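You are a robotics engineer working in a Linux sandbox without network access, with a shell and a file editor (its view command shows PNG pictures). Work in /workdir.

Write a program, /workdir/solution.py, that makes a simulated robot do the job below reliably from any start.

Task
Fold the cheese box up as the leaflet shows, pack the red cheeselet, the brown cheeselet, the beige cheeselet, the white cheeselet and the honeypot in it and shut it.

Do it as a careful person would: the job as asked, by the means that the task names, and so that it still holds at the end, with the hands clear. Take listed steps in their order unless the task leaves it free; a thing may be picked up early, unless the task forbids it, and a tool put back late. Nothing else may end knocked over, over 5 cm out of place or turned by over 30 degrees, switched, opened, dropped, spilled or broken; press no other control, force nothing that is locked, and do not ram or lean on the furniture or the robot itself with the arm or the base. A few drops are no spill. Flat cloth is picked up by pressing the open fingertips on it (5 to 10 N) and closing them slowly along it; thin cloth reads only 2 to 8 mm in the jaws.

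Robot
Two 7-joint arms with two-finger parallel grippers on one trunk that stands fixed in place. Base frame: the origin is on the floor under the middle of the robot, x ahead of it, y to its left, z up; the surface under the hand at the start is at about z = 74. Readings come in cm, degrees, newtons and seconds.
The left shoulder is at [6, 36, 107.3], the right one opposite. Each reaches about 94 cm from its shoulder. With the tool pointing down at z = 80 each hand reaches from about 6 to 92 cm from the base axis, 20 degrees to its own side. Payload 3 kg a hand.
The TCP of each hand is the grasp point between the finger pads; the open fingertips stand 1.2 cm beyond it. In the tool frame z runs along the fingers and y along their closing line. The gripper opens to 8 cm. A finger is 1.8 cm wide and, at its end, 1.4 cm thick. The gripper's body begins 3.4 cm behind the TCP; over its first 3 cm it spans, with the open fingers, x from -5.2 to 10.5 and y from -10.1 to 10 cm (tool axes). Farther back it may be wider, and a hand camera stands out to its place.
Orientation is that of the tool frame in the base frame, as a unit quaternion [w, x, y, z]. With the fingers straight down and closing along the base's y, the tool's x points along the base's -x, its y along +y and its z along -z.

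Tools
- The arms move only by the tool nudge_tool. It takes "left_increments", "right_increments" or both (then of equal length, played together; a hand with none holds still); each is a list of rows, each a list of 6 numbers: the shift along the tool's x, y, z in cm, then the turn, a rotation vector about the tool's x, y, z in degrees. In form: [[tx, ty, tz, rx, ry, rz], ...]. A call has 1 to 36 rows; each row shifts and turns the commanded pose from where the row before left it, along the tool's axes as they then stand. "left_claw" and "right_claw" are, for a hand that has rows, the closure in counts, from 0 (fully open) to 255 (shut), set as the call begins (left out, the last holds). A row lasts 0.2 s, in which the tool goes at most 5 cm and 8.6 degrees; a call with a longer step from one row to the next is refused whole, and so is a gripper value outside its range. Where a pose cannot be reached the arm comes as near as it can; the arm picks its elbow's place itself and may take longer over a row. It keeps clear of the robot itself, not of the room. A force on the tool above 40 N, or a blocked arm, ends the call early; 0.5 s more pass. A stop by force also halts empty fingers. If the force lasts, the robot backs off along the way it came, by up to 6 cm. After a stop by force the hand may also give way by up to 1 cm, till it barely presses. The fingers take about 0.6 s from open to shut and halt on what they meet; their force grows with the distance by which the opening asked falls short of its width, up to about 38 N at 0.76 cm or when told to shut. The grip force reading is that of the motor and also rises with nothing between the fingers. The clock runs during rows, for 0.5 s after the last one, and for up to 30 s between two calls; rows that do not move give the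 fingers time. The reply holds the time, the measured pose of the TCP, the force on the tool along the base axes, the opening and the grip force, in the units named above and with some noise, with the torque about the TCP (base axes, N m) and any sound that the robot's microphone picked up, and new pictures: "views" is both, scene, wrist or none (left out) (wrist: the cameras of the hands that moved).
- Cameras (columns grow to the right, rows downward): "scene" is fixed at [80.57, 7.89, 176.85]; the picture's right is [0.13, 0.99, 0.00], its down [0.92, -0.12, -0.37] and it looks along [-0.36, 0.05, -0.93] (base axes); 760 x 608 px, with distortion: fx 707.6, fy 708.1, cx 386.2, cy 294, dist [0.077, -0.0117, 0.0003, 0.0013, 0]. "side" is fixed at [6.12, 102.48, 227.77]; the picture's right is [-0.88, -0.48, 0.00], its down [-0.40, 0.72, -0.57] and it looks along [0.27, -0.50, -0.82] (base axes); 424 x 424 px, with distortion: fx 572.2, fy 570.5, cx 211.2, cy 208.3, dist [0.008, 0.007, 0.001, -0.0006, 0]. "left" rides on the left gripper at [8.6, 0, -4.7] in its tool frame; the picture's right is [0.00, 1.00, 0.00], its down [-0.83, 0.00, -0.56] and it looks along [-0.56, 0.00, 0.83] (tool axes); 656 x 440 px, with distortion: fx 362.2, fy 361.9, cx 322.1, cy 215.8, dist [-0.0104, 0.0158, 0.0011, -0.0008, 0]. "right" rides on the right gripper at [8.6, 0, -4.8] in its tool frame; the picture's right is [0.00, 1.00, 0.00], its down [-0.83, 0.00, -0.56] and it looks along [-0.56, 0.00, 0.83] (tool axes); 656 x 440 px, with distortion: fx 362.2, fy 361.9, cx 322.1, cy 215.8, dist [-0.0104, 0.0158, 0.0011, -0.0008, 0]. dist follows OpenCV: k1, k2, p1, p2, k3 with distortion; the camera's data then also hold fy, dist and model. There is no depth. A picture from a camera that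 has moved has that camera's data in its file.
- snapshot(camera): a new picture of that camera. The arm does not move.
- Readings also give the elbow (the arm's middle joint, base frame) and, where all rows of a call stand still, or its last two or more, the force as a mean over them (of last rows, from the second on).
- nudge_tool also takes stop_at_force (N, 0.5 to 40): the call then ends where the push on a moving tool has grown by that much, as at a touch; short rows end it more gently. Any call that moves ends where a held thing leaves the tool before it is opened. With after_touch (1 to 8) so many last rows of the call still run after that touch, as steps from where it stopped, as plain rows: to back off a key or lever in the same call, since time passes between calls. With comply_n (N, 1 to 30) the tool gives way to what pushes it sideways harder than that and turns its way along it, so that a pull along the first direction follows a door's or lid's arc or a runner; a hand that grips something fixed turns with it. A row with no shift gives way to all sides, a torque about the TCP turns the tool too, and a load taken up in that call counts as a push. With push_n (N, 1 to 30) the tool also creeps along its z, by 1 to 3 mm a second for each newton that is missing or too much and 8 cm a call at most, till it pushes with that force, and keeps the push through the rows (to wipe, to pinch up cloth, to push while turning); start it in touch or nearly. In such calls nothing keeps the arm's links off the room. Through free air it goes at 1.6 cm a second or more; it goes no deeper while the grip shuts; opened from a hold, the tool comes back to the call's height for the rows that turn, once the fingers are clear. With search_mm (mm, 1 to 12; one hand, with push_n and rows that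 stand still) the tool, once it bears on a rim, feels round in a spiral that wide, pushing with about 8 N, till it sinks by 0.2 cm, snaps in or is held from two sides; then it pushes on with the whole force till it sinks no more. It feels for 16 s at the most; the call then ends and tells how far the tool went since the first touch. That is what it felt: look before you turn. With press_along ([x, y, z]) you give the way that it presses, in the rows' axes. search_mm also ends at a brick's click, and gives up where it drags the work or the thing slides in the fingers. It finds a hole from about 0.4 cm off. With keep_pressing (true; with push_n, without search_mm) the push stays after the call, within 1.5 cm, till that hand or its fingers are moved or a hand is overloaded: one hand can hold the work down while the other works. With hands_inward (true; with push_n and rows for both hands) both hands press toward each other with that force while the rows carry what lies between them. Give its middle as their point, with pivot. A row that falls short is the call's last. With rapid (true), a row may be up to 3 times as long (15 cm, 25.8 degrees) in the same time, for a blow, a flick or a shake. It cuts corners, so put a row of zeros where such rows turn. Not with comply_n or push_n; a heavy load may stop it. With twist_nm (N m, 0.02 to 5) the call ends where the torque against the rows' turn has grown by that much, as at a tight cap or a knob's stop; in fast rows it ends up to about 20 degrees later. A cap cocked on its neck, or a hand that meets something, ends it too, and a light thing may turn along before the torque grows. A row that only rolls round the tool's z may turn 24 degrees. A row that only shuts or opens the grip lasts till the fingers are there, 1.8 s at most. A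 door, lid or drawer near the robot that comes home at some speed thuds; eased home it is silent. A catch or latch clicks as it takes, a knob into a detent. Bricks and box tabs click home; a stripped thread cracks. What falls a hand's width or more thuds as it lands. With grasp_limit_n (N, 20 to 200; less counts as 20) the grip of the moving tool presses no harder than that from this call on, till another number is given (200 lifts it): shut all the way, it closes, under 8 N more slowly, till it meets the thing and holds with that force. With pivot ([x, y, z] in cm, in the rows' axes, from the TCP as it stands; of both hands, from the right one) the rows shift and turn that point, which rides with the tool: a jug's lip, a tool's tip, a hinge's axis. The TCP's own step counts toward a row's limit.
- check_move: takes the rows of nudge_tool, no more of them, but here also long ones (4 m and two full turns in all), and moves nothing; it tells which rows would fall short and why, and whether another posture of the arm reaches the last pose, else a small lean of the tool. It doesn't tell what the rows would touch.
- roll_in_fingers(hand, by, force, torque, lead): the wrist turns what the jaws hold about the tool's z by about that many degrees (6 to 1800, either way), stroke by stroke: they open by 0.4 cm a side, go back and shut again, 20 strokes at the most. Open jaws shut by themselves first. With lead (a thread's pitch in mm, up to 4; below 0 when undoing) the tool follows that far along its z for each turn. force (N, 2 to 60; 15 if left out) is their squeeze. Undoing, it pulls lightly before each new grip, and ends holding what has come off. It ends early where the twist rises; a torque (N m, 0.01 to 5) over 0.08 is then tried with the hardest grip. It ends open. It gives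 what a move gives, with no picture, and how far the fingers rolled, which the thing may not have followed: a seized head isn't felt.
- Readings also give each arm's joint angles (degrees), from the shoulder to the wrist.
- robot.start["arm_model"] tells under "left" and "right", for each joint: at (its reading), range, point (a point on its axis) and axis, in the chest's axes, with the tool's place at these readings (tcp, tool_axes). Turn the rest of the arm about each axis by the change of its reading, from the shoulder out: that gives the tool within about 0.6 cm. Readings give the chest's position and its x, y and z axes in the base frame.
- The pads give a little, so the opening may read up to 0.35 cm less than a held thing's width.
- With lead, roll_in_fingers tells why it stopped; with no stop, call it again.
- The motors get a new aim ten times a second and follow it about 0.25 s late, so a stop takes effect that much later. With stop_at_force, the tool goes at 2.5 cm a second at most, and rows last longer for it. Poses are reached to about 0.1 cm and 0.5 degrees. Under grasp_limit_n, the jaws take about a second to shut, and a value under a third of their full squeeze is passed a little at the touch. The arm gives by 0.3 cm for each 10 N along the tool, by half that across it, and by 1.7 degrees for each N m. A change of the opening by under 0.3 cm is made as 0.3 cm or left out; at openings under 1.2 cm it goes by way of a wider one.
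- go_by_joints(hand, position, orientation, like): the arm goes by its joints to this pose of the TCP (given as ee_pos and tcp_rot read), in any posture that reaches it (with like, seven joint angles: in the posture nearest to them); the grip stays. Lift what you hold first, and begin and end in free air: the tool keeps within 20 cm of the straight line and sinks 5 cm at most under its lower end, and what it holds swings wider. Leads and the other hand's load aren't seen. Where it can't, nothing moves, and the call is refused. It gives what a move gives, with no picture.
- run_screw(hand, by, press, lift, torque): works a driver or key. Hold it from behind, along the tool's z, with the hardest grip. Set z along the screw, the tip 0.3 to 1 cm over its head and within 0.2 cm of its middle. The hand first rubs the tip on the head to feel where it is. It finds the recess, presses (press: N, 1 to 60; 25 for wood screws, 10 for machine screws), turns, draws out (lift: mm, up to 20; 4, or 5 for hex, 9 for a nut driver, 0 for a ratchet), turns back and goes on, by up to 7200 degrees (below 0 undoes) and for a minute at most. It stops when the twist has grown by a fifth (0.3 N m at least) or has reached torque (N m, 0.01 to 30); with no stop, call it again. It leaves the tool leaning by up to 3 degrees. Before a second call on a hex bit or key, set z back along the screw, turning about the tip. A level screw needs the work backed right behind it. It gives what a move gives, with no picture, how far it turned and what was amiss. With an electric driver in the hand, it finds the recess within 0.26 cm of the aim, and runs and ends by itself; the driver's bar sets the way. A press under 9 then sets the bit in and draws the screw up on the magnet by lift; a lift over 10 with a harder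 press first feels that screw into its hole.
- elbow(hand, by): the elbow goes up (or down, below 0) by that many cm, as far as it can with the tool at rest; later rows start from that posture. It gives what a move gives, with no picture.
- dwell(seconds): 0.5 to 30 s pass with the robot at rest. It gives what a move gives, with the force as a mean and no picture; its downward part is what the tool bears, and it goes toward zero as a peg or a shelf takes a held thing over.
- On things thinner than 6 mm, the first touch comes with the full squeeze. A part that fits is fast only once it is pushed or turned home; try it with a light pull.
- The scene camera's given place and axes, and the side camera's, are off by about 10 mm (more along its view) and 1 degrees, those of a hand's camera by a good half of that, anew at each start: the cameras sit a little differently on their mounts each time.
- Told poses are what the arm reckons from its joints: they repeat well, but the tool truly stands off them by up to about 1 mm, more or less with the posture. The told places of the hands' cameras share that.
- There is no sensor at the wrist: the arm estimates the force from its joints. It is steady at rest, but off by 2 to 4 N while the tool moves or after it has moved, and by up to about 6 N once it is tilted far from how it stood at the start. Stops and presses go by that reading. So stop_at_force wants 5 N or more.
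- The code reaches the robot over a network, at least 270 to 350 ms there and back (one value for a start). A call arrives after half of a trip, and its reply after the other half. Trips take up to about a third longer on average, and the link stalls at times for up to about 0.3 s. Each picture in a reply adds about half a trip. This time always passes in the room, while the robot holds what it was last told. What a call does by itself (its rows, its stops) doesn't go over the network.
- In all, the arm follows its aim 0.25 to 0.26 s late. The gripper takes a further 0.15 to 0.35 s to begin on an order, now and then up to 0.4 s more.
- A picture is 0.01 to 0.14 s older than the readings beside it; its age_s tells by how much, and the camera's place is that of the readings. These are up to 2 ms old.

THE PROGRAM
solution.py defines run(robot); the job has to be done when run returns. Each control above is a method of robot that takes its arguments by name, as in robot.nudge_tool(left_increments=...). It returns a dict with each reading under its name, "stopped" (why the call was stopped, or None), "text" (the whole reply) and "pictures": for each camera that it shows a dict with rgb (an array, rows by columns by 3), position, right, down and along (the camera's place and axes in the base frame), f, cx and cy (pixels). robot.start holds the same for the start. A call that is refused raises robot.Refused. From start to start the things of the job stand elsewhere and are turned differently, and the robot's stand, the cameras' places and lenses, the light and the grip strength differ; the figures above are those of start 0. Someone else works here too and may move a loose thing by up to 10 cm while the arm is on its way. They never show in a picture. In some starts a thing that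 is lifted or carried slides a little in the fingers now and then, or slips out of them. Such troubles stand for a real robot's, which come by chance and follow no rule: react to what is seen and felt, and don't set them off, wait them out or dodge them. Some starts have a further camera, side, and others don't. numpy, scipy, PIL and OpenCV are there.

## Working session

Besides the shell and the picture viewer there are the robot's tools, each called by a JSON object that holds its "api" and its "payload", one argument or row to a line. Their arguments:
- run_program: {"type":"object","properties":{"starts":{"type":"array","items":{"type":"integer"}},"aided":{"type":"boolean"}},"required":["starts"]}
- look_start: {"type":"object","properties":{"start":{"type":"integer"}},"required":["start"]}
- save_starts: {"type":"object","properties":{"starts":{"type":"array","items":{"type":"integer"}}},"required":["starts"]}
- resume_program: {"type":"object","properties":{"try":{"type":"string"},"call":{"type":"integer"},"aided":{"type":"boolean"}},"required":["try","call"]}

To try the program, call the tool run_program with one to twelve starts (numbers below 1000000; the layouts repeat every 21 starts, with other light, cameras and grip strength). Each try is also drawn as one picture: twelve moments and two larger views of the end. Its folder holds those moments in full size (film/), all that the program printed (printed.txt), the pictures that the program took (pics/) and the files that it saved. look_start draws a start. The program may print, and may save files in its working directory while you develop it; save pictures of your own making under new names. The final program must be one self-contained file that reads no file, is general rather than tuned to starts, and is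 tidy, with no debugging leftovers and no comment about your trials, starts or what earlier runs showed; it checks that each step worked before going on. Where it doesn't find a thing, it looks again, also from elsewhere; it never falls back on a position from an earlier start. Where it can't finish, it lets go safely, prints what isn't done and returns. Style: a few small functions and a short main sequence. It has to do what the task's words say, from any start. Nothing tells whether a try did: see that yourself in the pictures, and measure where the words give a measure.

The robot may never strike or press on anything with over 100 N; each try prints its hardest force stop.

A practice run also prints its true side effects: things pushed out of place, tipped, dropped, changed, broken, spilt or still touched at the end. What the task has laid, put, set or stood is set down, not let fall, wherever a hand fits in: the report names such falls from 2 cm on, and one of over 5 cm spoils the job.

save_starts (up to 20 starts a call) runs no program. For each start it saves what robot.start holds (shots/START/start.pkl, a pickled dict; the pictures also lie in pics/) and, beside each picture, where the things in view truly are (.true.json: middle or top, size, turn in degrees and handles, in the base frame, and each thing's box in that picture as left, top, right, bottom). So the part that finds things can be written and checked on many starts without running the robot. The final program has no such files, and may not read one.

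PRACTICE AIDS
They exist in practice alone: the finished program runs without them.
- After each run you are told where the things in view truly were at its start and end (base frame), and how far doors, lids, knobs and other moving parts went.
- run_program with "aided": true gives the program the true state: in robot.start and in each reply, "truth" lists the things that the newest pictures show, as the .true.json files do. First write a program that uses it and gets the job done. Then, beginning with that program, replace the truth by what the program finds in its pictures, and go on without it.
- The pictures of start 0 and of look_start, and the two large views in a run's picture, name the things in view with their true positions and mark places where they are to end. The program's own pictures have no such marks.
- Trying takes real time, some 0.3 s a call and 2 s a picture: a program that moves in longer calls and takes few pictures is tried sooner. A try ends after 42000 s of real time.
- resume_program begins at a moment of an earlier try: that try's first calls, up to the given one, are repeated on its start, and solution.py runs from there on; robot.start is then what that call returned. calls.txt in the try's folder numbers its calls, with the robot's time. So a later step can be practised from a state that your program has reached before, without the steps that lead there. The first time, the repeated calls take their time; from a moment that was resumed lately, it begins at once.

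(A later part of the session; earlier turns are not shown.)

```bash
cd /workdir && cat src/4_fold*
```

```text
def ray(angle):
    """The direction that rises from V by this angle."""
    return cos(angle) * V + sin(angle) * UP


def swung(pose, pivot, out, angle):
    """The pose after a turn about a level axis through the pivot that raises the direction out by this angle."""
    spin = turn(np.cross(out, UP), angle)
    return pivot + spin @ (pose[0] - pivot), spin @ pose[1]


def hold(hand, box, u, v, camera, gap=8, lean=0):
    """Presses the card on the table with the open fingers, and eases off any sideways force."""
    hand.reach(box.tool([u, v, 1.5], camera, -sin(lean) * camera - cos(lean) * UP), gap=gap)
    if not hand.feel(-2 * UP):
        raise Failed("there was no card to hold down")
    hand.press(14)
    for _ in range(2):
        hand.press(14, hand.force * [0.02, 0.02, 0])


def lift_edge(hand, box, hinge, out, edge, camera, top, preload, gap=0, wait=0):
    """Raises a card's edge (its distance and height from the hinge) about the hinge, by the friction of a finger's back."""
    width, height = edge
    hand.reach(box.tool(hinge + (width + FINGER + gap / 2 + 0.7) * out + 0.6 * UP, camera), gap=gap)
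    out = box.axes @ out
    if not hand.touch_table():
        raise Failed("there is no table beside the card")
    hand.shift(0.1 * UP)
    if not hand.feel(-1.6 * out):
        raise Failed("the fingers did not meet the card's edge")
    touch, axes = hand.aim[0] - 0.1 * UP, hand.aim[1]

    def at(angle, depth):
        return swung((touch - depth * out, axes), touch - width * out - height * UP, out, angle)[0], axes

    hand.move(at(0, preload), step=0.2)
    hand.move(*[at(angle, preload) for angle in (*span(25 / width, 10, 25 / width), *span(12, top, 3))])
    hand.wait(wait)
    hand.move(*[at(angle, preload * (4 * angle / top - 3)) for angle in span(top, top / 2, 3)])
    hand.shift(1.2 * out + 0.6 * UP, step=0.5)


def fold_over(hand, box, hinge, out, width, start, goal, wait):
    """Pushes a slightly raised panel well past upright and keeps it there, so that it springs back to upright."""
    lap = min(width * sin(start) - 0.15, 1.6)

    def at(angle, lead=0.0):
        short = np.interp(angle, [60, 90, 160], [lap, 0.7, 1.1])
        radius, drop = (width - short, 0) if angle > 90 else (width, short)
        height = radius * sin(angle) + CARD / 2 * (1 - cos(angle)) - drop
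        return box.tool(hinge + (radius * cos(angle) + CARD / 2 * sin(angle) + FINGER - lead) * out + max(height, 0.15) * UP, V)

    hand.reach(at(start, -1.0), gap=0)
    hand.move(*[at(angle, np.interp(angle, [60, 130], [0.45, 0.1])) for angle in span(start, goal, 4.5)], step=0.45)
    hand.wait(wait)
    hand.move(*[at(angle) for angle in span(goal, 90, 8)], at(60))


def start_side(bench, side):
    """Starts a side wall's crease: one hand holds that wall down while the other lifts the rest of the blank."""
    box, raised = bench.box, bench.box.angle["side", -side]
    holder, lifter = (bench.rear, bench.front)[::side]
    edge = 17.3 + 4.85 * cos(raised), 4.85 * sin(raised)
    hold(holder, box, 11.9 * side, 3.2 * side, side * U)
    lift_edge(lifter, box, side * (8.65 * U - 7 * V), -side * U, edge, -side * V, 55, 0.3 + 0.2 * edge[1], wait=15)
    holder.ease(2.4 * UP, 0.2)


def raise_side(bench, side, goal, wait):
    box = bench.box
    hold(bench.front, box, 0, -18.3, -V)
    fold_over(bench.rear, box, 8.65 * side * U - 3 * V, side * U, 4.85, box.angle["side", side], goal, wait)


def pinch_ear(bench, side):
    """Turns a back ear in, lifting it so that it does not catch on the edge of the back wall."""
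    box, hand = bench.box, bench.front

    def at(angle, height):
        along = cos(angle) * V - side * sin(angle) * U
        return box.tool(8.75 * side * U + 8.8 * V + 3.6 * along + height * UP, -along)

    start = box.angle["ear", side, 1]
    hold(bench.rear, box, 0, 29.5, V)
    hand.reach(at(start, 2.2), gap=4)
    hand.grip(0)
    hand.move(at(start, 3.2), at(max(start, 15), 3.2), step=0.3)
    hand.move(*[at(angle, np.interp(angle, [20, 60], [3.2, 2.3])) for angle in (*span(max(start, 20), 100, 5), *span(100, 50, 8))])
    hand.grip(3)


def turn_ear(bench, side, end, goal=140, give=0.7, wait=0):
    """Pushes an ear round, well past square. Till the front is latched, the side wall gives under this push."""
    box, hand = bench.box, bench.front
    start = max(0, box.angle["ear", side, end] - 5)

    def at(angle, away=0.0):
        hinge = np.array([(8.65 + give * min(1, (angle / 110) ** 2)) * side, 8.8 * end, np.interp(angle, [0, 24], [1.8, 3.4])])
        along, normal = np.array([[-side * sin(angle), end * cos(angle), 0], [side * cos(angle), end * sin(angle), 0]])
        finger = FINGER * abs(cos(angle)) + 0.9 * abs(sin(angle))
        return box.tool(hinge + 4.2 * along + (finger + CARD / 2 + away) * normal, -V)

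    hold(bench.rear, box, 0, 29 if end > 0 else 17, V)
    hand.reach(at(start, 2.5), gap=0)
    hand.move(*[at(angle) for angle in (*span(start, start + 24, 4), *span(start + 30, goal, 6))], step=0.6)
    hand.wait(wait)
    hand.move(*[at(angle) for angle in span(goal, 60, 10)])


def start_front(bench):
    hold(bench.rear, bench.box, 0, 15.5, -U)
    lift_edge(bench.front, bench.box, -9.15 * V, -V, (10.3, 0), -U, 60, 0.4, gap=3.3)


def roll_front(bench):
    """Raises the front wall and rolls it over the ears, in strokes that work the ears in under it."""
    box, hand = bench.box, bench.front
    at = lambda v, z: box.tool([0, v - 1.65 - FINGER, z], -U)
    up = lambda angle: at(-9.15 - 10.2 * cos(angle), 10.2 * sin(angle) - 0.95)
    over = lambda first, last: [at(-8.8 + 3.9 * sin(angle), 5.3 + 3.9 * cos(angle)) for angle in span(first, last, 5)]
    hold(bench.rear, box, 0, 15.5, -U)
    start = min(box.angle["front"], 60) - 6
    hand.reach((up(start)[0] - 1.7 * box.axes @ V, up(start)[1]), 12, gap=3.3)
    hand.move(*[up(angle) for angle in span(start, 96, 4)], *over(10, 90))
    for back in (75, 60, 75):
        hand.move(at(-4.9, 4.8), step=0.15)
        hand.move(*over(90, back), *over(back, 90))
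    hand.move(at(-4.9, 4.8), at(-5, 4.2), at(-5, 1.6), step=0.2, stop_at_force=20)
    bench.rear.rise(13)
    latch_front(hand, box)


def latch_again(bench):
    bench.front.reach(bench.box.tool([0, -8.6, 7], -U), gap=4)
    bench.front.shift(-5.4 * UP, step=0.5, stop_at_force=12)
    latch_front(bench.front, bench.box)


def latch_front(hand, box):
    """Squeezes and rocks the doubled wall, which lies between the fingers, and presses its tabs home."""
    at = lambda v, lean: box.tool([0, v, 1.2], -U, sin(lean) * V - sin(4) * U - UP)
    hand.move(at(-8.4, 0), gap=2.2, step=0.2)
    hand.move(at(-8.7, 0), gap=0, step=0.2)
    for lean in (8, -3, 8, -3):
        hand.move(*[at(-8.8, lean * part) for part in (1 / 3, 2 / 3, 1, 1)])
    hand.move(at(-8.8, 0))
    hand.grip(4)
    press_wall(hand, box)


def press_wall(hand, box):
    hand.reach(box.tool([0, -8.8, 7], -U, -sin(4) * U - UP))
    hand.grip(0)
    hand.feel(-2.5 * UP, force=15)
    hand.press(20)


def grip_wall(hand, pose):
    hand.reach((pose[0] + 3.5 * UP, pose[1]), 9, gap=3)
    hand.move(pose, step=1, stop_at_force=12)
    hand.grip(0)
    if not 0.5 < hand.gap < 1.5:
        raise Failed("the fingers missed the front wall")


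def tip_tray(hand, at, top, step, wait):
    """Tips the gripped tray through these poses and, whatever happens, back down; the other hand lets go on the way."""
    try:
        hand.move(*[at(angle) for angle in span(0, top, step)])
        hand.wait(wait)
    finally:
        reached = np.degrees(Rotation.from_matrix(at(0)[1].T @ hand.aim[1]).magnitude())
        hand.move(*[at(angle) for angle in span(reached, min(reached, 24), 3)])
        hand.other.rise(7)
        hand.move(*[at(angle) for angle in span(min(reached, 24), 0, 3)])
        hand.grip(3)


def start_wing(bench, side):
    """Starts a wing's crease: one hand holds the wing down while the other tips the box about that hinge."""
    box, hand = bench.box, bench.front
    pose = box.tool([-4.5 * side, -8.8, 3], -U, side * sin(15) * U - cos(15) * UP)
    pivot, out = box.point([8.2 * side, 0, CARD / 2]), -side * box.axes @ U
    grip_wall(hand, pose)
    hold(bench.rear, box, 10.9 * side, 23.8, side * U, gap=7, lean=8)
    tip_tray(hand, lambda angle: swung((pose[0] + 0.6 * sin(angle) / cos(angle) * UP, pose[1]), pivot, out, angle), 56, 1.7, 15)


def raise_wing(bench, side, goal, wait):
    box = bench.box
    hold(bench.front, box, 0, 13.2, -U)
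    fold_over(bench.rear, box, 8.2 * side * U + 28.3 * V, side * U, 3.85, box.angle["wing", side], goal, wait)


def raise_back(bench):
    """Creases the back wall: the tray is tipped up about that hinge while the table bears the lid."""
    box, hand = bench.box, bench.rear
    pose = box.tool([0, -8.8, 3], -U, -sin(16) * U - cos(16) * UP)

    def at(angle):
        position, axes = swung(pose, box.point([0, 9.15, CARD / 2]), -box.axes @ V, angle)
        return position + 0.2 * min(1, angle / 10) * UP, axes

    grip_wall(hand, pose)
    tip_tray(hand, at, 90, 3, 20)


def lid_end(wall, slope):
    """Where the flap's hinge is with the back wall and the lid at these slopes."""
    return 9.15 * V + CARD / 2 * UP + 4.91 * ray(wall) + 17.31 * ray(slope)


def bend_flap(bench):
    """Pinches the flap and turns it in. It is left short of square, so that it will press on the front wall."""
    box, hand = bench.box, bench.rear
    wall, slope, start = box.angle["back"], box.slope(), box.angle["flap"]
    end = lid_end(wall, slope)
    at = lambda angle, away=1.1: box.tool(end + away * ray(slope + angle), -U, -ray(slope + angle))
    hand.reach(at(start, 6), end[2] + 8, gap=5)
    hand.move(at(start), step=1, stop_at_force=10)
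    hand.grip(0)
    hand.move(*[at(angle) for angle in (*span(start, 98, 4), *span(98, 54, 4))])
    hand.grip(4)
    hand.move(at(54, 6))


def edge_pose(box, point, shaft):
    """Puts the edge of the fingertips that faces the tray on this point, with the hand rising by this angle."""
    return box.tool(point + 0.9 * ray(shaft - 90), ray(shaft - 90), -ray(shaft))


def lower_lid(bench):
    """Pushes the lid over from behind till it is nearly shut. The other hand squares the tray and keeps it from sliding."""
    box = bench.box = bench.box.changed([*(0.4 * bench.box.axes @ V)[:2], 0])
    front, rear = bench.front, bench.rear
    wall, start = box.angle["back"], box.slope()
    stop = lambda away: box.tool(-(9.3 + away) * V + 4 * UP - 0.9 * ray(25), -V, ray(-65))

    def at(slope):
        end = lid_end(min(90, wall + 0.86 * (slope - start)), slope)
        return edge_pose(box, end - 2.5 * ray(slope) + CARD / 2 * ray(slope - 90), np.clip(slope - 4, 25, 50))

    position, axes = at(start - 8)
    rear.reach((position - 6 * axes[:, 2], axes), 24, gap=5)
    rear.move((position, axes), step=1.5)
    front.reach(stop(2.5), 9, gap=8)
    front.move(stop(0), step=0.3)
    rear.move(*[at(slope) for slope in span(start - 8, 132, 3)])
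    front.move(stop(10))
    rear.move(edge_pose(box, V + 8 * UP, 50), step=0.6)


def tuck_flap(bench):
    """One finger keeps the lid down and the other guides the flap in, while the other hand backs the back wall."""
    box, front, rear = bench.box, bench.front, bench.rear
    pads = lambda point: box.tool(point + 2.5 * ray(20), -U, -ray(110))

    def on_flap(slope, flap):
        return lid_end(86, slope) + 2.5 * ray(slope + flap) + CARD / 2 * ray(slope + flap - 90)

    start = on_flap(163, 47) - 0.2 * V
    front.move(pads(start - 11 * V + 4 * UP), gap=5)
    front.move(pads(start + 2.5 * UP), pads(start), step=0.5)
    rear.shift(box.axes @ (4 * V + 1.5 * UP), step=1)
    rear.move(edge_pose(box, 12 * V + 10 * UP, 80), edge_pose(box, 11.5 * V + 3.5 * UP, 90))
    rear.move(edge_pose(box, 9.6 * V + 3.5 * UP, 90), step=0.4)
    front.move(*[pads(on_flap(*angles)) for angles in ((163, 70), (162, 90), (162, 106), (167, 106), (170, 106))], step=0.18)
    front.shift(box.axes @ (-1.5 * V), step=0.3)
    front.move(box.tool([0, -7.8, 5.9], -U), step=0.2)
    front.feel(-1.6 * UP, force=10)
    front.shift(1.5 * UP, step=0.3)
    rear.shift(box.axes @ (3 * V))


def shut_lid(bench):
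    lower_lid(bench)
    tuck_flap(bench)


def press_lid(bench):
    bench.front.reach(bench.box.tool([0, -5, 8], -V), 10, gap=0)
    bench.front.feel(-3.4 * UP, force=8)
```

```bash
cd /workdir && cat src/5_main.py && cat src/2_see.py
```

```text
def ensure(bench, what, done, action, *arguments, hinges=(), tries=3):
    """Takes a step till a look shows that it has worked. It is to bring the hinges to the given angles."""
    for _ in range(tries):
        if done():
            return
        try:
            action(bench, *arguments)
        except (Failed, bench.robot.Refused) as trouble:
            print(f"To {what}: {trouble}.")
            bench.let_go()
        bench.go_home()
        bench.look(dict(hinges))
    if not done():
        raise Failed(f"could not {what}")


def crease(bench, hinge, least, action, *arguments):
    ensure(bench, f"fold the panel {hinge}", lambda: bench.box.angle[hinge] >= least, action, *arguments,
           hinges={hinge: least + 5})


def push_into_place(bench):
    """Sets aside an item that is in the blank's way, or else gives the blank one push."""
    *push, path = plan_push(bench)
    for name, place in bench.items.items():
        if in_the_way(bench, place[None], path)[0]:
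            return set_aside(bench, name, path)
    push_blank(bench, *push, path)


def lay_out(bench):
    choose_place(bench)
    ensure(bench, "push the blank to its place", lambda: misplacement(bench.box, bench.goal) < 1.4, push_into_place, tries=25)
    for name in ITEMS:
        ensure(bench, f"set the {name} aside", lambda: not in_the_way(bench, bench.items[name][None])[0], set_aside, name, tries=6)


def fold_tray(bench):
    for side in (-1, 1):
        crease(bench, ("side", side), 11, start_side, side)
    for side in (1, -1):
        crease(bench, ("side", side), 45, raise_side, side, 125, 0)
        crease(bench, ("side", side), 83, raise_side, side, 160, 15)
    for side in (1, -1):
        crease(bench, ("ear", side, 1), 25, pinch_ear, side)
        crease(bench, ("ear", side, -1), 62, turn_ear, side, -1)
    crease(bench, "front", 13, start_front)
    for hand in bench.hands:
        hand.heard_click = False
    ensure(bench, "roll the front wall over", lambda: bench.box.angle["front"] > 80, roll_front, hinges=ROLLED)
    bench.box = bench.box.changed(angle=ROLLED)
    ensure(bench, "click the tabs home", lambda: any(hand.heard_click for hand in bench.hands), latch_again)
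    for side in (-1, 1):
        crease(bench, ("ear", side, 1), 88, turn_ear, side, 1, 165, 0.1, 5)


def fold_lid(bench):
    for side in (1, -1):
        crease(bench, ("wing", side), 12, start_wing, side)
    for side in (1, -1):
        crease(bench, ("wing", side), 45, raise_wing, side, 125, 0)
        crease(bench, ("wing", side), 85, raise_wing, side, 165, 5)
    crease(bench, "back", 25, raise_back)
    crease(bench, "flap", 36, bend_flap)
    press_wall(bench.front, bench.box)
    bench.go_home()


def fill(bench):
    for name in ITEMS:
        ensure(bench, f"pack the {name}", lambda: packed(bench, name), pack, name, tries=8)


def shut(bench):
    ensure(bench, "tuck the flap in", lambda: bench.box.slope() > 171, shut_lid, hinges=SHUT)
    ensure(bench, "press the lid home", lambda: bench.box.slope() > 178, press_lid, hinges=SHUT)


def run(robot):
    bench = Bench(robot)
    steps = {"find the things": Bench.survey, "lay out the blank": lay_out, "fold the tray": fold_tray,
             "fold the lid": fold_lid, "pack the box": fill, "shut the box": shut}
    for done, step in enumerate(steps.values()):
        try:
            step(bench)
        except (Failed, robot.Refused) as trouble:
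            print(f"Stopped: {trouble}. Not done: {', '.join(list(steps)[done:])}.")
            bench.let_go()
            return
    print("The box is folded, packed and shut.")


# The blank: each panel's parent and its corners (u, v) while flat. The first two corners are its hinge.
CARD = 0.3
PANELS = {"base": (None, [(-8.65, -9.15), (8.65, -9.15), (8.65, 9.15), (-8.65, 9.15)])}
for _name, _parent, _start, _end, _half, _tip in (
        ("front", "base", -9.15, -14.06, 8.7, 8.7), ("top", "front", -14.06, -14.75, 8.5, 8.5),
        ("inner", "top", -14.75, -19.5, 8.35, 8.1), ("back", "base", 9.15, 14.06, 8.5, 8.5),
        ("lid", "back", 14.06, 31.37, 8.2, 8.2), ("flap", "lid", 31.37, 35.35, 7.65, 6.5)):
    PANELS[_name] = _parent, [(-_half, _start), (_half, _start), (_tip, _end), (-_tip, _end)]
for _s in (-1, 1):
    PANELS["side", _s] = "base", [(8.65 * _s, -8.8), (8.65 * _s, 8.8), (13.5 * _s, 8.8), (13.5 * _s, -8.8)]
    for _e, _end in ((-1, 14.7), (1, 14.45)):
        PANELS["ear", _s, _e] = ("side", _s), [(u * _s, v * _e) for u, v in (
            (8.85, 8.8), (13.35, 8.8), (13.35, _end - 1.8), (12.35, _end), (8.85, _end))]
    PANELS["wing", _s] = "lid", [(u * _s, v) for u, v in (
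        (8.2, 30.6), (8.2, 14.7), (9.8, 15.4), (11.15, 16.9), (12.2, 19.1), (12.2, 29.1))]
ROLLED = dict.fromkeys(["front", "top", "inner", ("side", -1), ("side", 1), ("ear", -1, -1), ("ear", 1, -1)], 89.0)
SHUT = {"back": 88.0, "lid": 92.0, "flap": 88.0}


def rim_points(corners):
    """Points along a panel's rim, each with the rim's direction there, the panel lying to its left."""
    corners = np.c_[corners, np.zeros(len(corners))]
    if np.cross(corners[1] - corners[0], corners[2] - corners[1])[2] < 0:
        corners = corners[::-1]
    points = []
    for first, last in zip(corners, np.roll(corners, -1, 0)):
        length = np.linalg.norm(last - first)
        count = max(1, int(length / 0.6))
        points += [(first + (last - first) * (i + 0.5) / count, (last - first) / length) for i in range(count)]
    return np.array(points)


RIMS = {name: rim_points(corners) for name, (_, corners) in PANELS.items()}


class Box(Frame):
    """Where the box lies and how far each panel is folded up from its parent."""

    def __init__(self, x, y, yaw, hand=1, angle=None):
        super().__init__(x, y, yaw, hand)
        self.angle = angle or dict.fromkeys(PANELS, 0.0)
        self.placed = {"base": (self.axes, self.point(CARD / 2 * UP))}
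        for name, (parent, corners) in list(PANELS.items())[1:]:
            first, second, third = np.c_[corners[:3], np.zeros(3)]
            axis = (second - first) / np.linalg.norm(second - first)
            spin = turn(axis, self.angle[name] * np.sign(np.cross(axis, third - first)[2]))
            axes, origin = self.placed[parent]
            self.placed[name] = axes @ spin, origin + axes @ (first - spin @ first)

    def changed(self, by=(0, 0, 0), angle=()):
        return Box(self.x + by[0], self.y + by[1], self.yaw + by[2], self.hand, {**self.angle, **dict(angle)})

    def loose(self):
        """The hinges that can still give, and whose angles show in the outline."""
        return branch(["back"]) + ([] if self.angle["front"] > 80 else ["front", ("side", -1), ("side", 1)])

    def slope(self):
        return self.angle["back"] + self.angle["lid"]

    def on(self, name, flat):
        """Where points of the flat blank are now."""
        axes, origin = self.placed[name]
        return origin + np.asarray(flat, float) @ axes.T

    def corners(self, name):
        flat = np.array(PANELS[name][1])
        return self.on(name, np.vstack([np.c_[flat, np.full(len(flat), z)] for z in (-CARD / 2, CARD / 2)]))

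    def rims(self):
        """All rim points, and at each the rim's direction, the way out of the panel and the panel's normal."""
        parts = []
        for name, rim in RIMS.items():
            axes = self.placed[name][0]
            parts.append([self.on(name, rim[:, 0]), rim[:, 1] @ axes.T, np.cross(rim[:, 1], UP) @ axes.T,
                          np.tile(axes[:, 2], (len(rim), 1))])
        return np.concatenate(parts, axis=1)

    def hides(self, points, eye):
        """Which of these points lie behind a panel, seen from the eye."""
        hidden = np.zeros(len(points), bool)
        for name, (axes, origin) in self.placed.items():
            ends, start = (points - origin) @ axes, (eye - origin) @ axes
            crossing = ends + (start - ends) * ends[:, 2:] / (ends[:, 2:] - start[2] + 1e-9)
            out = np.cross(RIMS[name][:, 1], UP)
            inside = (crossing @ out.T < np.sum(out * RIMS[name][:, 0], 1)).all(1)
            hidden |= inside & (ends[:, 2] * np.sign(start[2]) < -0.05)
        return hidden


def branch(hinges):
    """These panels and all that hang on them, parents first."""
    names = []
    for name, (parent, _) in PANELS.items():
        if name in hinges or parent in names:
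            names.append(name)
    return names


def sample(image, pixels):
    """The image's values at these pixels (rows of points); NaN outside it."""
    return cv2.remap(image, np.float32(pixels), None, cv2.INTER_LINEAR, borderValue=(np.nan,) * 4)


class View:
    """A picture from a hand's camera, with its colours taken relative to the table's."""

    def __init__(self, hand, picture, tool, gap):
        self.hand, self.picture = hand, picture
        self.shape = picture["rgb"].shape[:2]
        rgb = cv2.GaussianBlur(np.float32(picture["rgb"]), (0, 0), 0.8) + 3
        rgb[self.fingers(tool, gap)] = np.nan
        colour = np.log(rgb / rgb[..., 1:2])
        colour[..., 1] = np.log(rgb[..., 1])
        table = (colour[..., 0] < -0.07) & (colour[..., 2] > colour[..., 0] + 0.08)
        usual = np.median(colour[table], axis=0)
        self.colour = colour - usual
        self.warmth = (rgb[..., 0] - np.exp(usual[0] - usual[2]) * rgb[..., 2]) / np.exp(usual[1])
        self.card = np.nan_to_num(np.clip(6 * self.colour[..., 0] - 1.3, -1, 1))

    def fingers(self, tool, gap):
        mask = np.zeros(self.shape, np.uint8)
        for side in (-1, 1):
            corners = [(x, side * (gap / 2 + y), z) for z, thick in ((1.6, 2.0), (-2.6, 3.4))
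                       for x in (-1.6, 1.6) for y in (-0.5, thick)]
            pixels = self.project(tool[0] + np.array(corners) @ tool[1].T)
            cv2.fillConvexPoly(mask, cv2.convexHull(np.int32(pixels)), 1)
        return mask > 0

    def camera(self, mount=None):
        mount = self.hand.mount if mount is None else mount
        axes = np.column_stack([self.picture[key] for key in ("right", "down", "along")])
        return self.picture["position"] + axes @ mount[:3], axes @ turn(mount[3:], 1)

    def project(self, points, mount=None):
        position, axes = self.camera(mount)
        x, y, z = np.moveaxis((points - position) @ axes, -1, 0)
        x, y = (np.clip(value / np.maximum(z, 0.1), -2, 2) for value in (x, y))
        lens = self.picture
        k1, k2, p1, p2, k3 = lens.get("dist", [0] * 5)
        r = np.minimum(x * x + y * y, 1.5)
        gain = 1 + r * (k1 + r * (k2 + r * k3))
        return np.stack([lens["cx"] + lens["f"] * (x * gain + 2 * p1 * x * y + p2 * (r + 2 * x * x)),
                         lens["cy"] + lens.get("fy", lens["f"]) * (y * gain + 2 * p2 * x * y + p1 * (r + 2 * y * y))], -1)

    def mask(self, box):
        mask = np.zeros(self.shape, np.uint8)
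        for name in PANELS:
            cv2.fillConvexPoly(mask, cv2.convexHull(np.int32(16 * self.project(box.corners(name)))), 1, shift=4)
        return np.float32(mask)

    def rims(self, rims, mount=None):
        """The rim points in the picture, at the card's outer face, and the way out of their panel."""
        point, along, out, normal = rims
        pixel, ahead, outside, face = self.project(
            np.array([point, point + 0.1 * along, point + 0.1 * out, point + CARD / 2 * normal]), mount)
        across = (ahead - pixel)[:, ::-1] * [1, -1]
        across /= np.linalg.norm(across, axis=1, keepdims=True) + 1e-9
        across *= np.sign(np.sum(across * (outside - pixel), 1, keepdims=True))
        return pixel + across * np.abs(np.sum(across * (face - pixel), 1, keepdims=True)), across

    def agreement(self, box):
        """How well the box's silhouette covers the card in the picture, and its rims lie on steps in brightness."""
        rims = box.rims()
        pixel, across = self.rims(rims[:, ~box.hides(rims[0], self.camera()[0])])
        inside, outside = sample(self.colour[..., 1], pixel + np.multiply.outer([-2, 2], across))
        return np.sum(self.mask(box) * self.card) / 40 + np.nansum(np.minimum(np.abs(inside - outside) / 0.3, 1) - 0.4)

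    def outline(self, box, reach):
        """Follows the box's outline against the table: which rim points show there, and where."""
        pixel, across = self.rims(box.rims())
        ray = lambda steps: pixel[:, None] + across[:, None] * np.asarray(steps)[:, None]
        free = (sample(self.mask(box), ray([2, 3.5, 5])) < 0.1).all(1)
        steps = np.arange(-reach - 2, reach + 2.1, 0.5)
        warmth = sample(self.warmth, ray(steps))
        fall = np.nan_to_num(warmth[:, :-6] - warmth[:, 6:]) * (warmth[:, 6:] < 0.5 * warmth[:, :-6])
        best = np.argmax(fall[:, 1:-1], 1) + 1
        before, peak, after = (fall[np.arange(len(fall)), best + i] for i in (-1, 0, 1))
        found = free & (peak > 0.12) & (peak >= before) & (peak >= after) & np.isfinite(warmth).all(1)
        offset = steps[best + 3] + 0.25 * (after - before) / np.maximum(2 * peak - before - after, 1e-6)
        return found, (pixel + across * offset[:, None])[found], across[found], free & np.isfinite(warmth).all(1)


def fit(box, views, hinges=(), calibrate=False, reaches=(10, 5, 2.5)):
    """Moves the box, these hinges and, if asked, the cameras on their mounts till the outline fits."""
    hands = list(dict.fromkeys(view.hand for view in views)) if calibrate else []
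    for reach in reaches:
        seen = [view.outline(box, reach) for view in views]

        def moved(values):
            return box.changed(values[:3], {name: box.angle[name] + by for name, by in zip(hinges, values[3:])})

        def errors(values):
            rims, mounts = moved(values).rims(), dict(zip(hands, values[3 + len(hinges):].reshape(-1, 6)))
            misses = [np.sum((view.rims(rims[:, found], mounts.get(view.hand))[0] - pixel) * across, 1)
                      for view, (found, pixel, across, _) in zip(views, seen)]
            return np.concatenate([*misses, values[:3] * 0.1, values[3:3 + len(hinges)] * 0.2, values[3 + len(hinges):]])

        start = np.concatenate([np.zeros(3 + len(hinges)), *[hand.mount for hand in hands]])
        values = least_squares(errors, start, loss="soft_l1", f_scale=reach / 5, max_nfev=8).x
        for hand, mount in zip(hands, values[3 + len(hinges):].reshape(-1, 6)):
            hand.mount = mount
        good = np.sum(np.abs(errors(values)[:-len(values)]) < 1.5) / max(1, sum(part[3].sum() for part in seen))
        box = moved(values)
    return box, good


def grid(height, low=(12, -90), high=(120, 90), step=0.5):
    x, y = np.meshgrid(np.arange(low[0], high[0], step), np.arange(low[1], high[1], step), indexing="ij")
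    return np.dstack([x, y, np.full_like(x, TABLE + height)])


def locate(box, views, turns):
    """Searches the whole table for the box's silhouette, turned by one of these angles."""
    cells, best = grid(CARD), (-np.inf, box)
    cards = [np.pad(np.nan_to_num(sample(view.card, view.project(cells))), 100) for view in views]
    for turned in (box.changed((0, 0, angle)) for angle in turns):
        scores = 0
        for view, card in zip(views, cards):
            shape, eye = np.zeros((201, 201), np.uint8), view.camera()[0]
            for name in PANELS:
                rays = turned.corners(name) - eye
                shadow = eye + rays * (TABLE + CARD - eye[2]) / rays[:, 2:] - box.origin
                cv2.fillConvexPoly(shape, cv2.convexHull(np.int32(np.round(shadow[:, 1::-1] * 2 + 100))), 1)
            pattern = 4.0 * shape - 3 * cv2.dilate(shape, np.ones((7, 7))) - 0.7 * cv2.erode(shape, np.ones((9, 9)))
            scores += cv2.matchTemplate(card, np.float32(pattern), cv2.TM_CCORR)
        _, score, _, (j, i) = cv2.minMaxLoc(scores)
        if score > best[0]:
            best = score, Box(*cells[i, j, :2], turned.yaw, box.hand, box.angle)
    return best[1]


def agreement(box, views):
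    return sum(view.agreement(box) for view in views)


def swing(box, views, name):
    """Tries this hinge at all angles, and keeps the one that agrees best with the pictures."""
    start = box.angle[name]
    score = lambda angle: agreement(box.changed(angle={name: angle}), views) - 0.05 * abs(angle - start)
    rough = max([start, *range(-24, 125, 4)], key=score)
    return box.changed(angle={name: max(rough + np.arange(-2, 2.1), key=score)})


def follow(box, views, hinges):
    """Finds the box again after a step that was to bring these hinges to these angles."""
    turns = range(-8, 9, 2) if hinges else range(-45, 46, 3)
    guesses = [locate(locate(guess, views, turns), views, [0]) for guess in (box, box.changed(angle=hinges))]
    box = max((fit(guess, views, guess.loose(), reaches=(8, 4))[0] for guess in guesses), key=lambda guess: agreement(guess, views))
    for name in branch(hinges):
        box = swing(box, views, name)
    return fit(box, views, box.loose(), reaches=(4, 2.5))


# Each item's radius and height, and the colours of two rings round its label, taken relative to the label's.
ITEMS = {"red cheeselet": (2.6, 2.3, (0.52, -0.77, -0.12), (0.46, -0.95, -0.1)),
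         "brown cheeselet": (2.6, 2.3, (0.23, -0.5, -0.27), (0.2, -0.73, -0.24)),
         "beige cheeselet": (2.6, 2.3, (0.06, -0.13, -0.15), (0.01, -0.44, -0.12)),
         "white cheeselet": (2.6, 2.3, (-0.01, -0.03, 0), (-0.07, -0.34, 0)),
         "honeypot": (2.15, 3.0, (0.07, -0.28, -0.32), (-0.06, -0.82, -0.12))}
POT = "honeypot"
WHITE = (0.28, 0.58, -0.07)


def likeness(colour, usual, leeway=1.0):
    return np.nan_to_num(np.exp(-np.sum(((colour - usual) / (leeway * np.array([0.14, 0.45, 0.13]))) ** 2, -1)))


def item_scores(view, name, low, high, step):
    """How well this item's white label and the rings round it fit at each cell of a grid."""
    radius, height, border, flank = ITEMS[name]
    cells = grid(height, low, high, step)
    colour, foot = (sample(view.colour, view.project(cells - drop * UP)) for drop in (0, height))
    distance = step * np.hypot(*(np.indices((2 * int(4 / step) + 1,) * 2) - int(4 / step)))

    def mean(image, inner, outer):
        ring = np.float32(np.clip(np.minimum(distance - inner, outer - distance) / step + 0.5, 0, 1))
        return cv2.filter2D(np.nan_to_num(np.float32(image)), -1, ring / ring.sum())

    white, label = likeness(colour, WHITE), mean(colour, -1, 1.4)
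    beyond = np.where(np.isnan(colour[..., 0]), 0.35, np.minimum(white, likeness(np.where(np.isnan(foot), colour, foot), WHITE)))
    alone = mean(white, -1, 1.4) - 3 * mean(beyond, radius + 0.3, radius + 1.3)
    return (alone * mean(colour[..., 0] > 0.12, 1.6, 2) ** 2 * likeness(mean(colour, 1.6, 2.1) - label, border, [1.4, 0.8, 1.5])
            * likeness(mean(colour, 2.2, 2.5) - label, flank, [1.3, 0.7, 1.2]))


def find_items(views, last, middle=(66, 0), reach=(54, 90), step=0.3):
    """Where the items show in a part of the table, each near its last place if it has one. The best match chooses first."""
    low, high = np.subtract(middle, reach), np.add(middle, reach)
    cells, found = grid(0, low, high, step)[..., :2], {}
    scores = {name: np.max([item_scores(view, name, low, high, step) for view in views], 0).clip(0) for name in ITEMS}
    scores["white cheeselet"] **= 2     # it has to match well, since a corner of paper resembles it
    for name, place in last.items():
        scores[name][np.linalg.norm(cells - place, axis=-1) > 13] = 0
    while scores:
        name = max(scores, key=lambda name: scores[name].max())
        score = scores.pop(name)
        if score.max() > 0.25:
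            found[name] = cells.reshape(-1, 2)[score.argmax()]
            for rest in scores.values():
                rest[np.linalg.norm(cells - found[name], axis=-1) < 4] = 0
    return found


def find_lying(views, items, middle=(66, 0), reach=(54, 90)):
    """Where the honeypot lies on its side and which way its gold lid points, if it shows so."""
    radius, cells, best = ITEMS[POT][0], grid(3, np.subtract(middle, reach), np.add(middle, reach), 0.3), (0.3, None)
    free = np.all([np.linalg.norm(cells[..., :2] - items[name], axis=-1) > 4 for name in items if name != POT], 0)
    for view in views:
        red, _, blue = np.moveaxis(np.nan_to_num(view.colour), -1, 0)
        vivid, tint = np.clip((red - blue - 0.4) / 0.3, 0, 1), (red + blue - 0.04) / 0.2
        amber, gold = vivid * np.clip(tint, 0, 1), vivid * np.clip(-tint, 0, 1)
        near = [cv2.blur(np.nan_to_num(sample(image, view.project(cells))), (11, 11)) for image in (amber, gold)]
        rough = cells.reshape(-1, 3)[np.argmax(near[0] * near[1] * free)]
        places, sight = grid(radius, rough[:2] - 2.4, rough[:2] + 2.5, 0.2).reshape(-1, 1, 3), view.camera()[0] - rough
        for lid in (turn(UP, angle) @ U for angle in range(0, 360, 4)):
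            ring = np.array([turn(lid, angle) @ UP for angle in range(-120, 121, 10)])
            ring = radius * ring[ring @ sight > 0.1 * np.linalg.norm(sight)]
            body, band = (np.mean([np.nan_to_num(sample(image, view.project(places + ring + step * lid))) for step in steps], (0, 2))
                          for image, steps in ((amber, (-1.3, -0.8, -0.2, 0.4)), (gold, (1.0, 1.3))))
            if np.max(body * band) > best[0]:
                best = np.max(body * band), (places[np.argmax(body * band), 0, :2], lid)
    return best[1]


def label_shows(views, place, height):
    """Whether the white label of an item shows at this place."""
    cells = grid(height, place - 1.2, place + 1.25, 0.1)
    return np.mean([likeness(sample(view.colour, view.project(cells)), WHITE, [1, 1.5, 1]) for view in views]) > 0.45


def centred(view, name, place):
    """The middle of an item's outline against the table."""
    radius, height = ITEMS[name][:2]
    for _ in range(3):
        cells = grid(0.6 * height, place - 4, place + 4.05, 0.1)
        inside = np.linalg.norm(cells[..., :2] - place, axis=-1) < radius + 0.8
        place = cells[inside & (sample(view.colour, view.project(cells))[..., 0] > 0.12)][:, :2].mean(0)
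    return place


class Table:
    """A map of the table: its near edge, its bare part, and how far each cell is from what stands at its back."""

    def __init__(self, views, blank, items):
        cells = grid(0, step=1)
        self.cells = cells[..., :2]
        bare = np.any([likeness(sample(view.colour, view.project(cells)), 0, [0.8, 1.5, 0.6]) > 0.3 for view in views], 0)
        bare = cv2.morphologyEx(np.uint8(bare), cv2.MORPH_OPEN, np.ones((3, 3))) > 0
        x, middle = cells[..., 0], np.abs(cells[0, :, 1]) < 30
        self.edge = np.percentile(x[np.argmax(bare, 0), 0][middle], 30)
        u, v, _ = np.moveaxis(blank.local(cells), -1, 0)
        bare |= (np.abs(u) < 15) & (v > -21) & (v < 37) & (x > self.edge)
        for place in items.values():
            bare |= np.linalg.norm(self.cells - place, axis=-1) < 6
        bare = cv2.morphologyEx(np.uint8(bare), cv2.MORPH_CLOSE, np.ones((5, 5)))
        self.far = x[(bare == 0) & middle & (x > self.edge + 25)].min(initial=x.max())
        self.margin = cv2.distanceTransform(bare, cv2.DIST_L2, 5)
        self.room = cv2.distanceTransform(bare | (x < self.far - 3), cv2.DIST_L2, 5)

    def room_at(self, points):
        i, j = np.clip(np.round(points[:, :2] - self.cells[0, 0]), 0, np.array(self.room.shape) - 1).astype(int).T
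        return self.room[i, j]


VIEWPOINTS = (40, 30, 46), (52, 22, 42), (32, 42, 46)


class Bench:
    """Both hands, and what their cameras last saw."""

    def __init__(self, robot):
        self.robot = robot
        self.hands = left, right = Hand(robot, "left"), Hand(robot, "right")
        left.other, right.other = right, left
        self.box = self.table = self.goal = self.front = self.rear = self.views = None
        self.items, self.last_push = {}, np.zeros(2)

    def view(self, hand):
        reply = self.robot.snapshot(camera=hand.name)
        hand.listen(reply)
        return View(hand, reply["pictures"][hand.name], hand.pose, hand.gap)

    def views_from(self, x, y, height):
        """Pictures of the table from high above, and then from the usual viewpoints."""
        for hand in sorted(self.hands, key=lambda hand: hand.side * hand.pose[0][1]):
            hand.reach(ROOM.tool([x, y * hand.side, height], -U), 36, gap=8)
        views = [self.view(hand) for hand in self.hands]
        self.go_home()
        return views + [self.view(hand) for hand in self.hands]

    def go_home(self):
        for hand in sorted(self.hands, key=lambda hand: hand.pressing):
            hand.go_home()
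        for hand in self.hands:
            hand.spread()

    def let_go(self):
        for hand in sorted(self.hands, key=lambda hand: hand.pressing):
            hand.let_go()

    def survey(self):
        """Finds the flat blank and the items, and learns from the blank how the cameras sit."""
        views = []
        for viewpoint in VIEWPOINTS:
            views += self.views_from(*viewpoint)
            blank = locate(Box(52, 0, 0), views, range(-180, 180, 3))
            self.box, good = fit(blank, views, calibrate=True, reaches=(14, 7, 3.5, 2.5))
            self.items = find_items(views, {})
            if good > 0.7 and len(self.items) == len(ITEMS):
                self.table = Table(views, self.box, self.items)
                return
        raise Failed("the box and the five items were not all found")

    def note(self, found):
        self.items.update({name: place for name, place in found.items() if self.table.room_at(place[None])[0] > 2})

    def search(self, name):
        """Looks all over the table for an item that is not near its last place."""
        others = {other: place for other, place in self.items.items() if other != name}
        self.go_home()
        for viewpoint in VIEWPOINTS:
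            views = self.views_from(*viewpoint)
            found = find_items(views, others)
            lying = name == POT and name not in found and find_lying(views, others)
            if lying:
                found[name] = lying[0]
            if name in found:
                return self.note(found)

    def look(self, hinges):
        """Finds the box and the items again. If the box does not fit, all its hinges are measured, also from above."""
        self.views = [self.view(hand) for hand in self.hands]
        box, good = follow(self.box, self.views, hinges)
        if good < 0.6:
            box, good = follow(self.box, self.views_from(*VIEWPOINTS[0]), {name: box.angle[name] for name in box.loose()})
        if good < 0.45:
            raise Failed("the box was not found again")
        self.box = box
        self.note(find_items(self.views, self.items))
```

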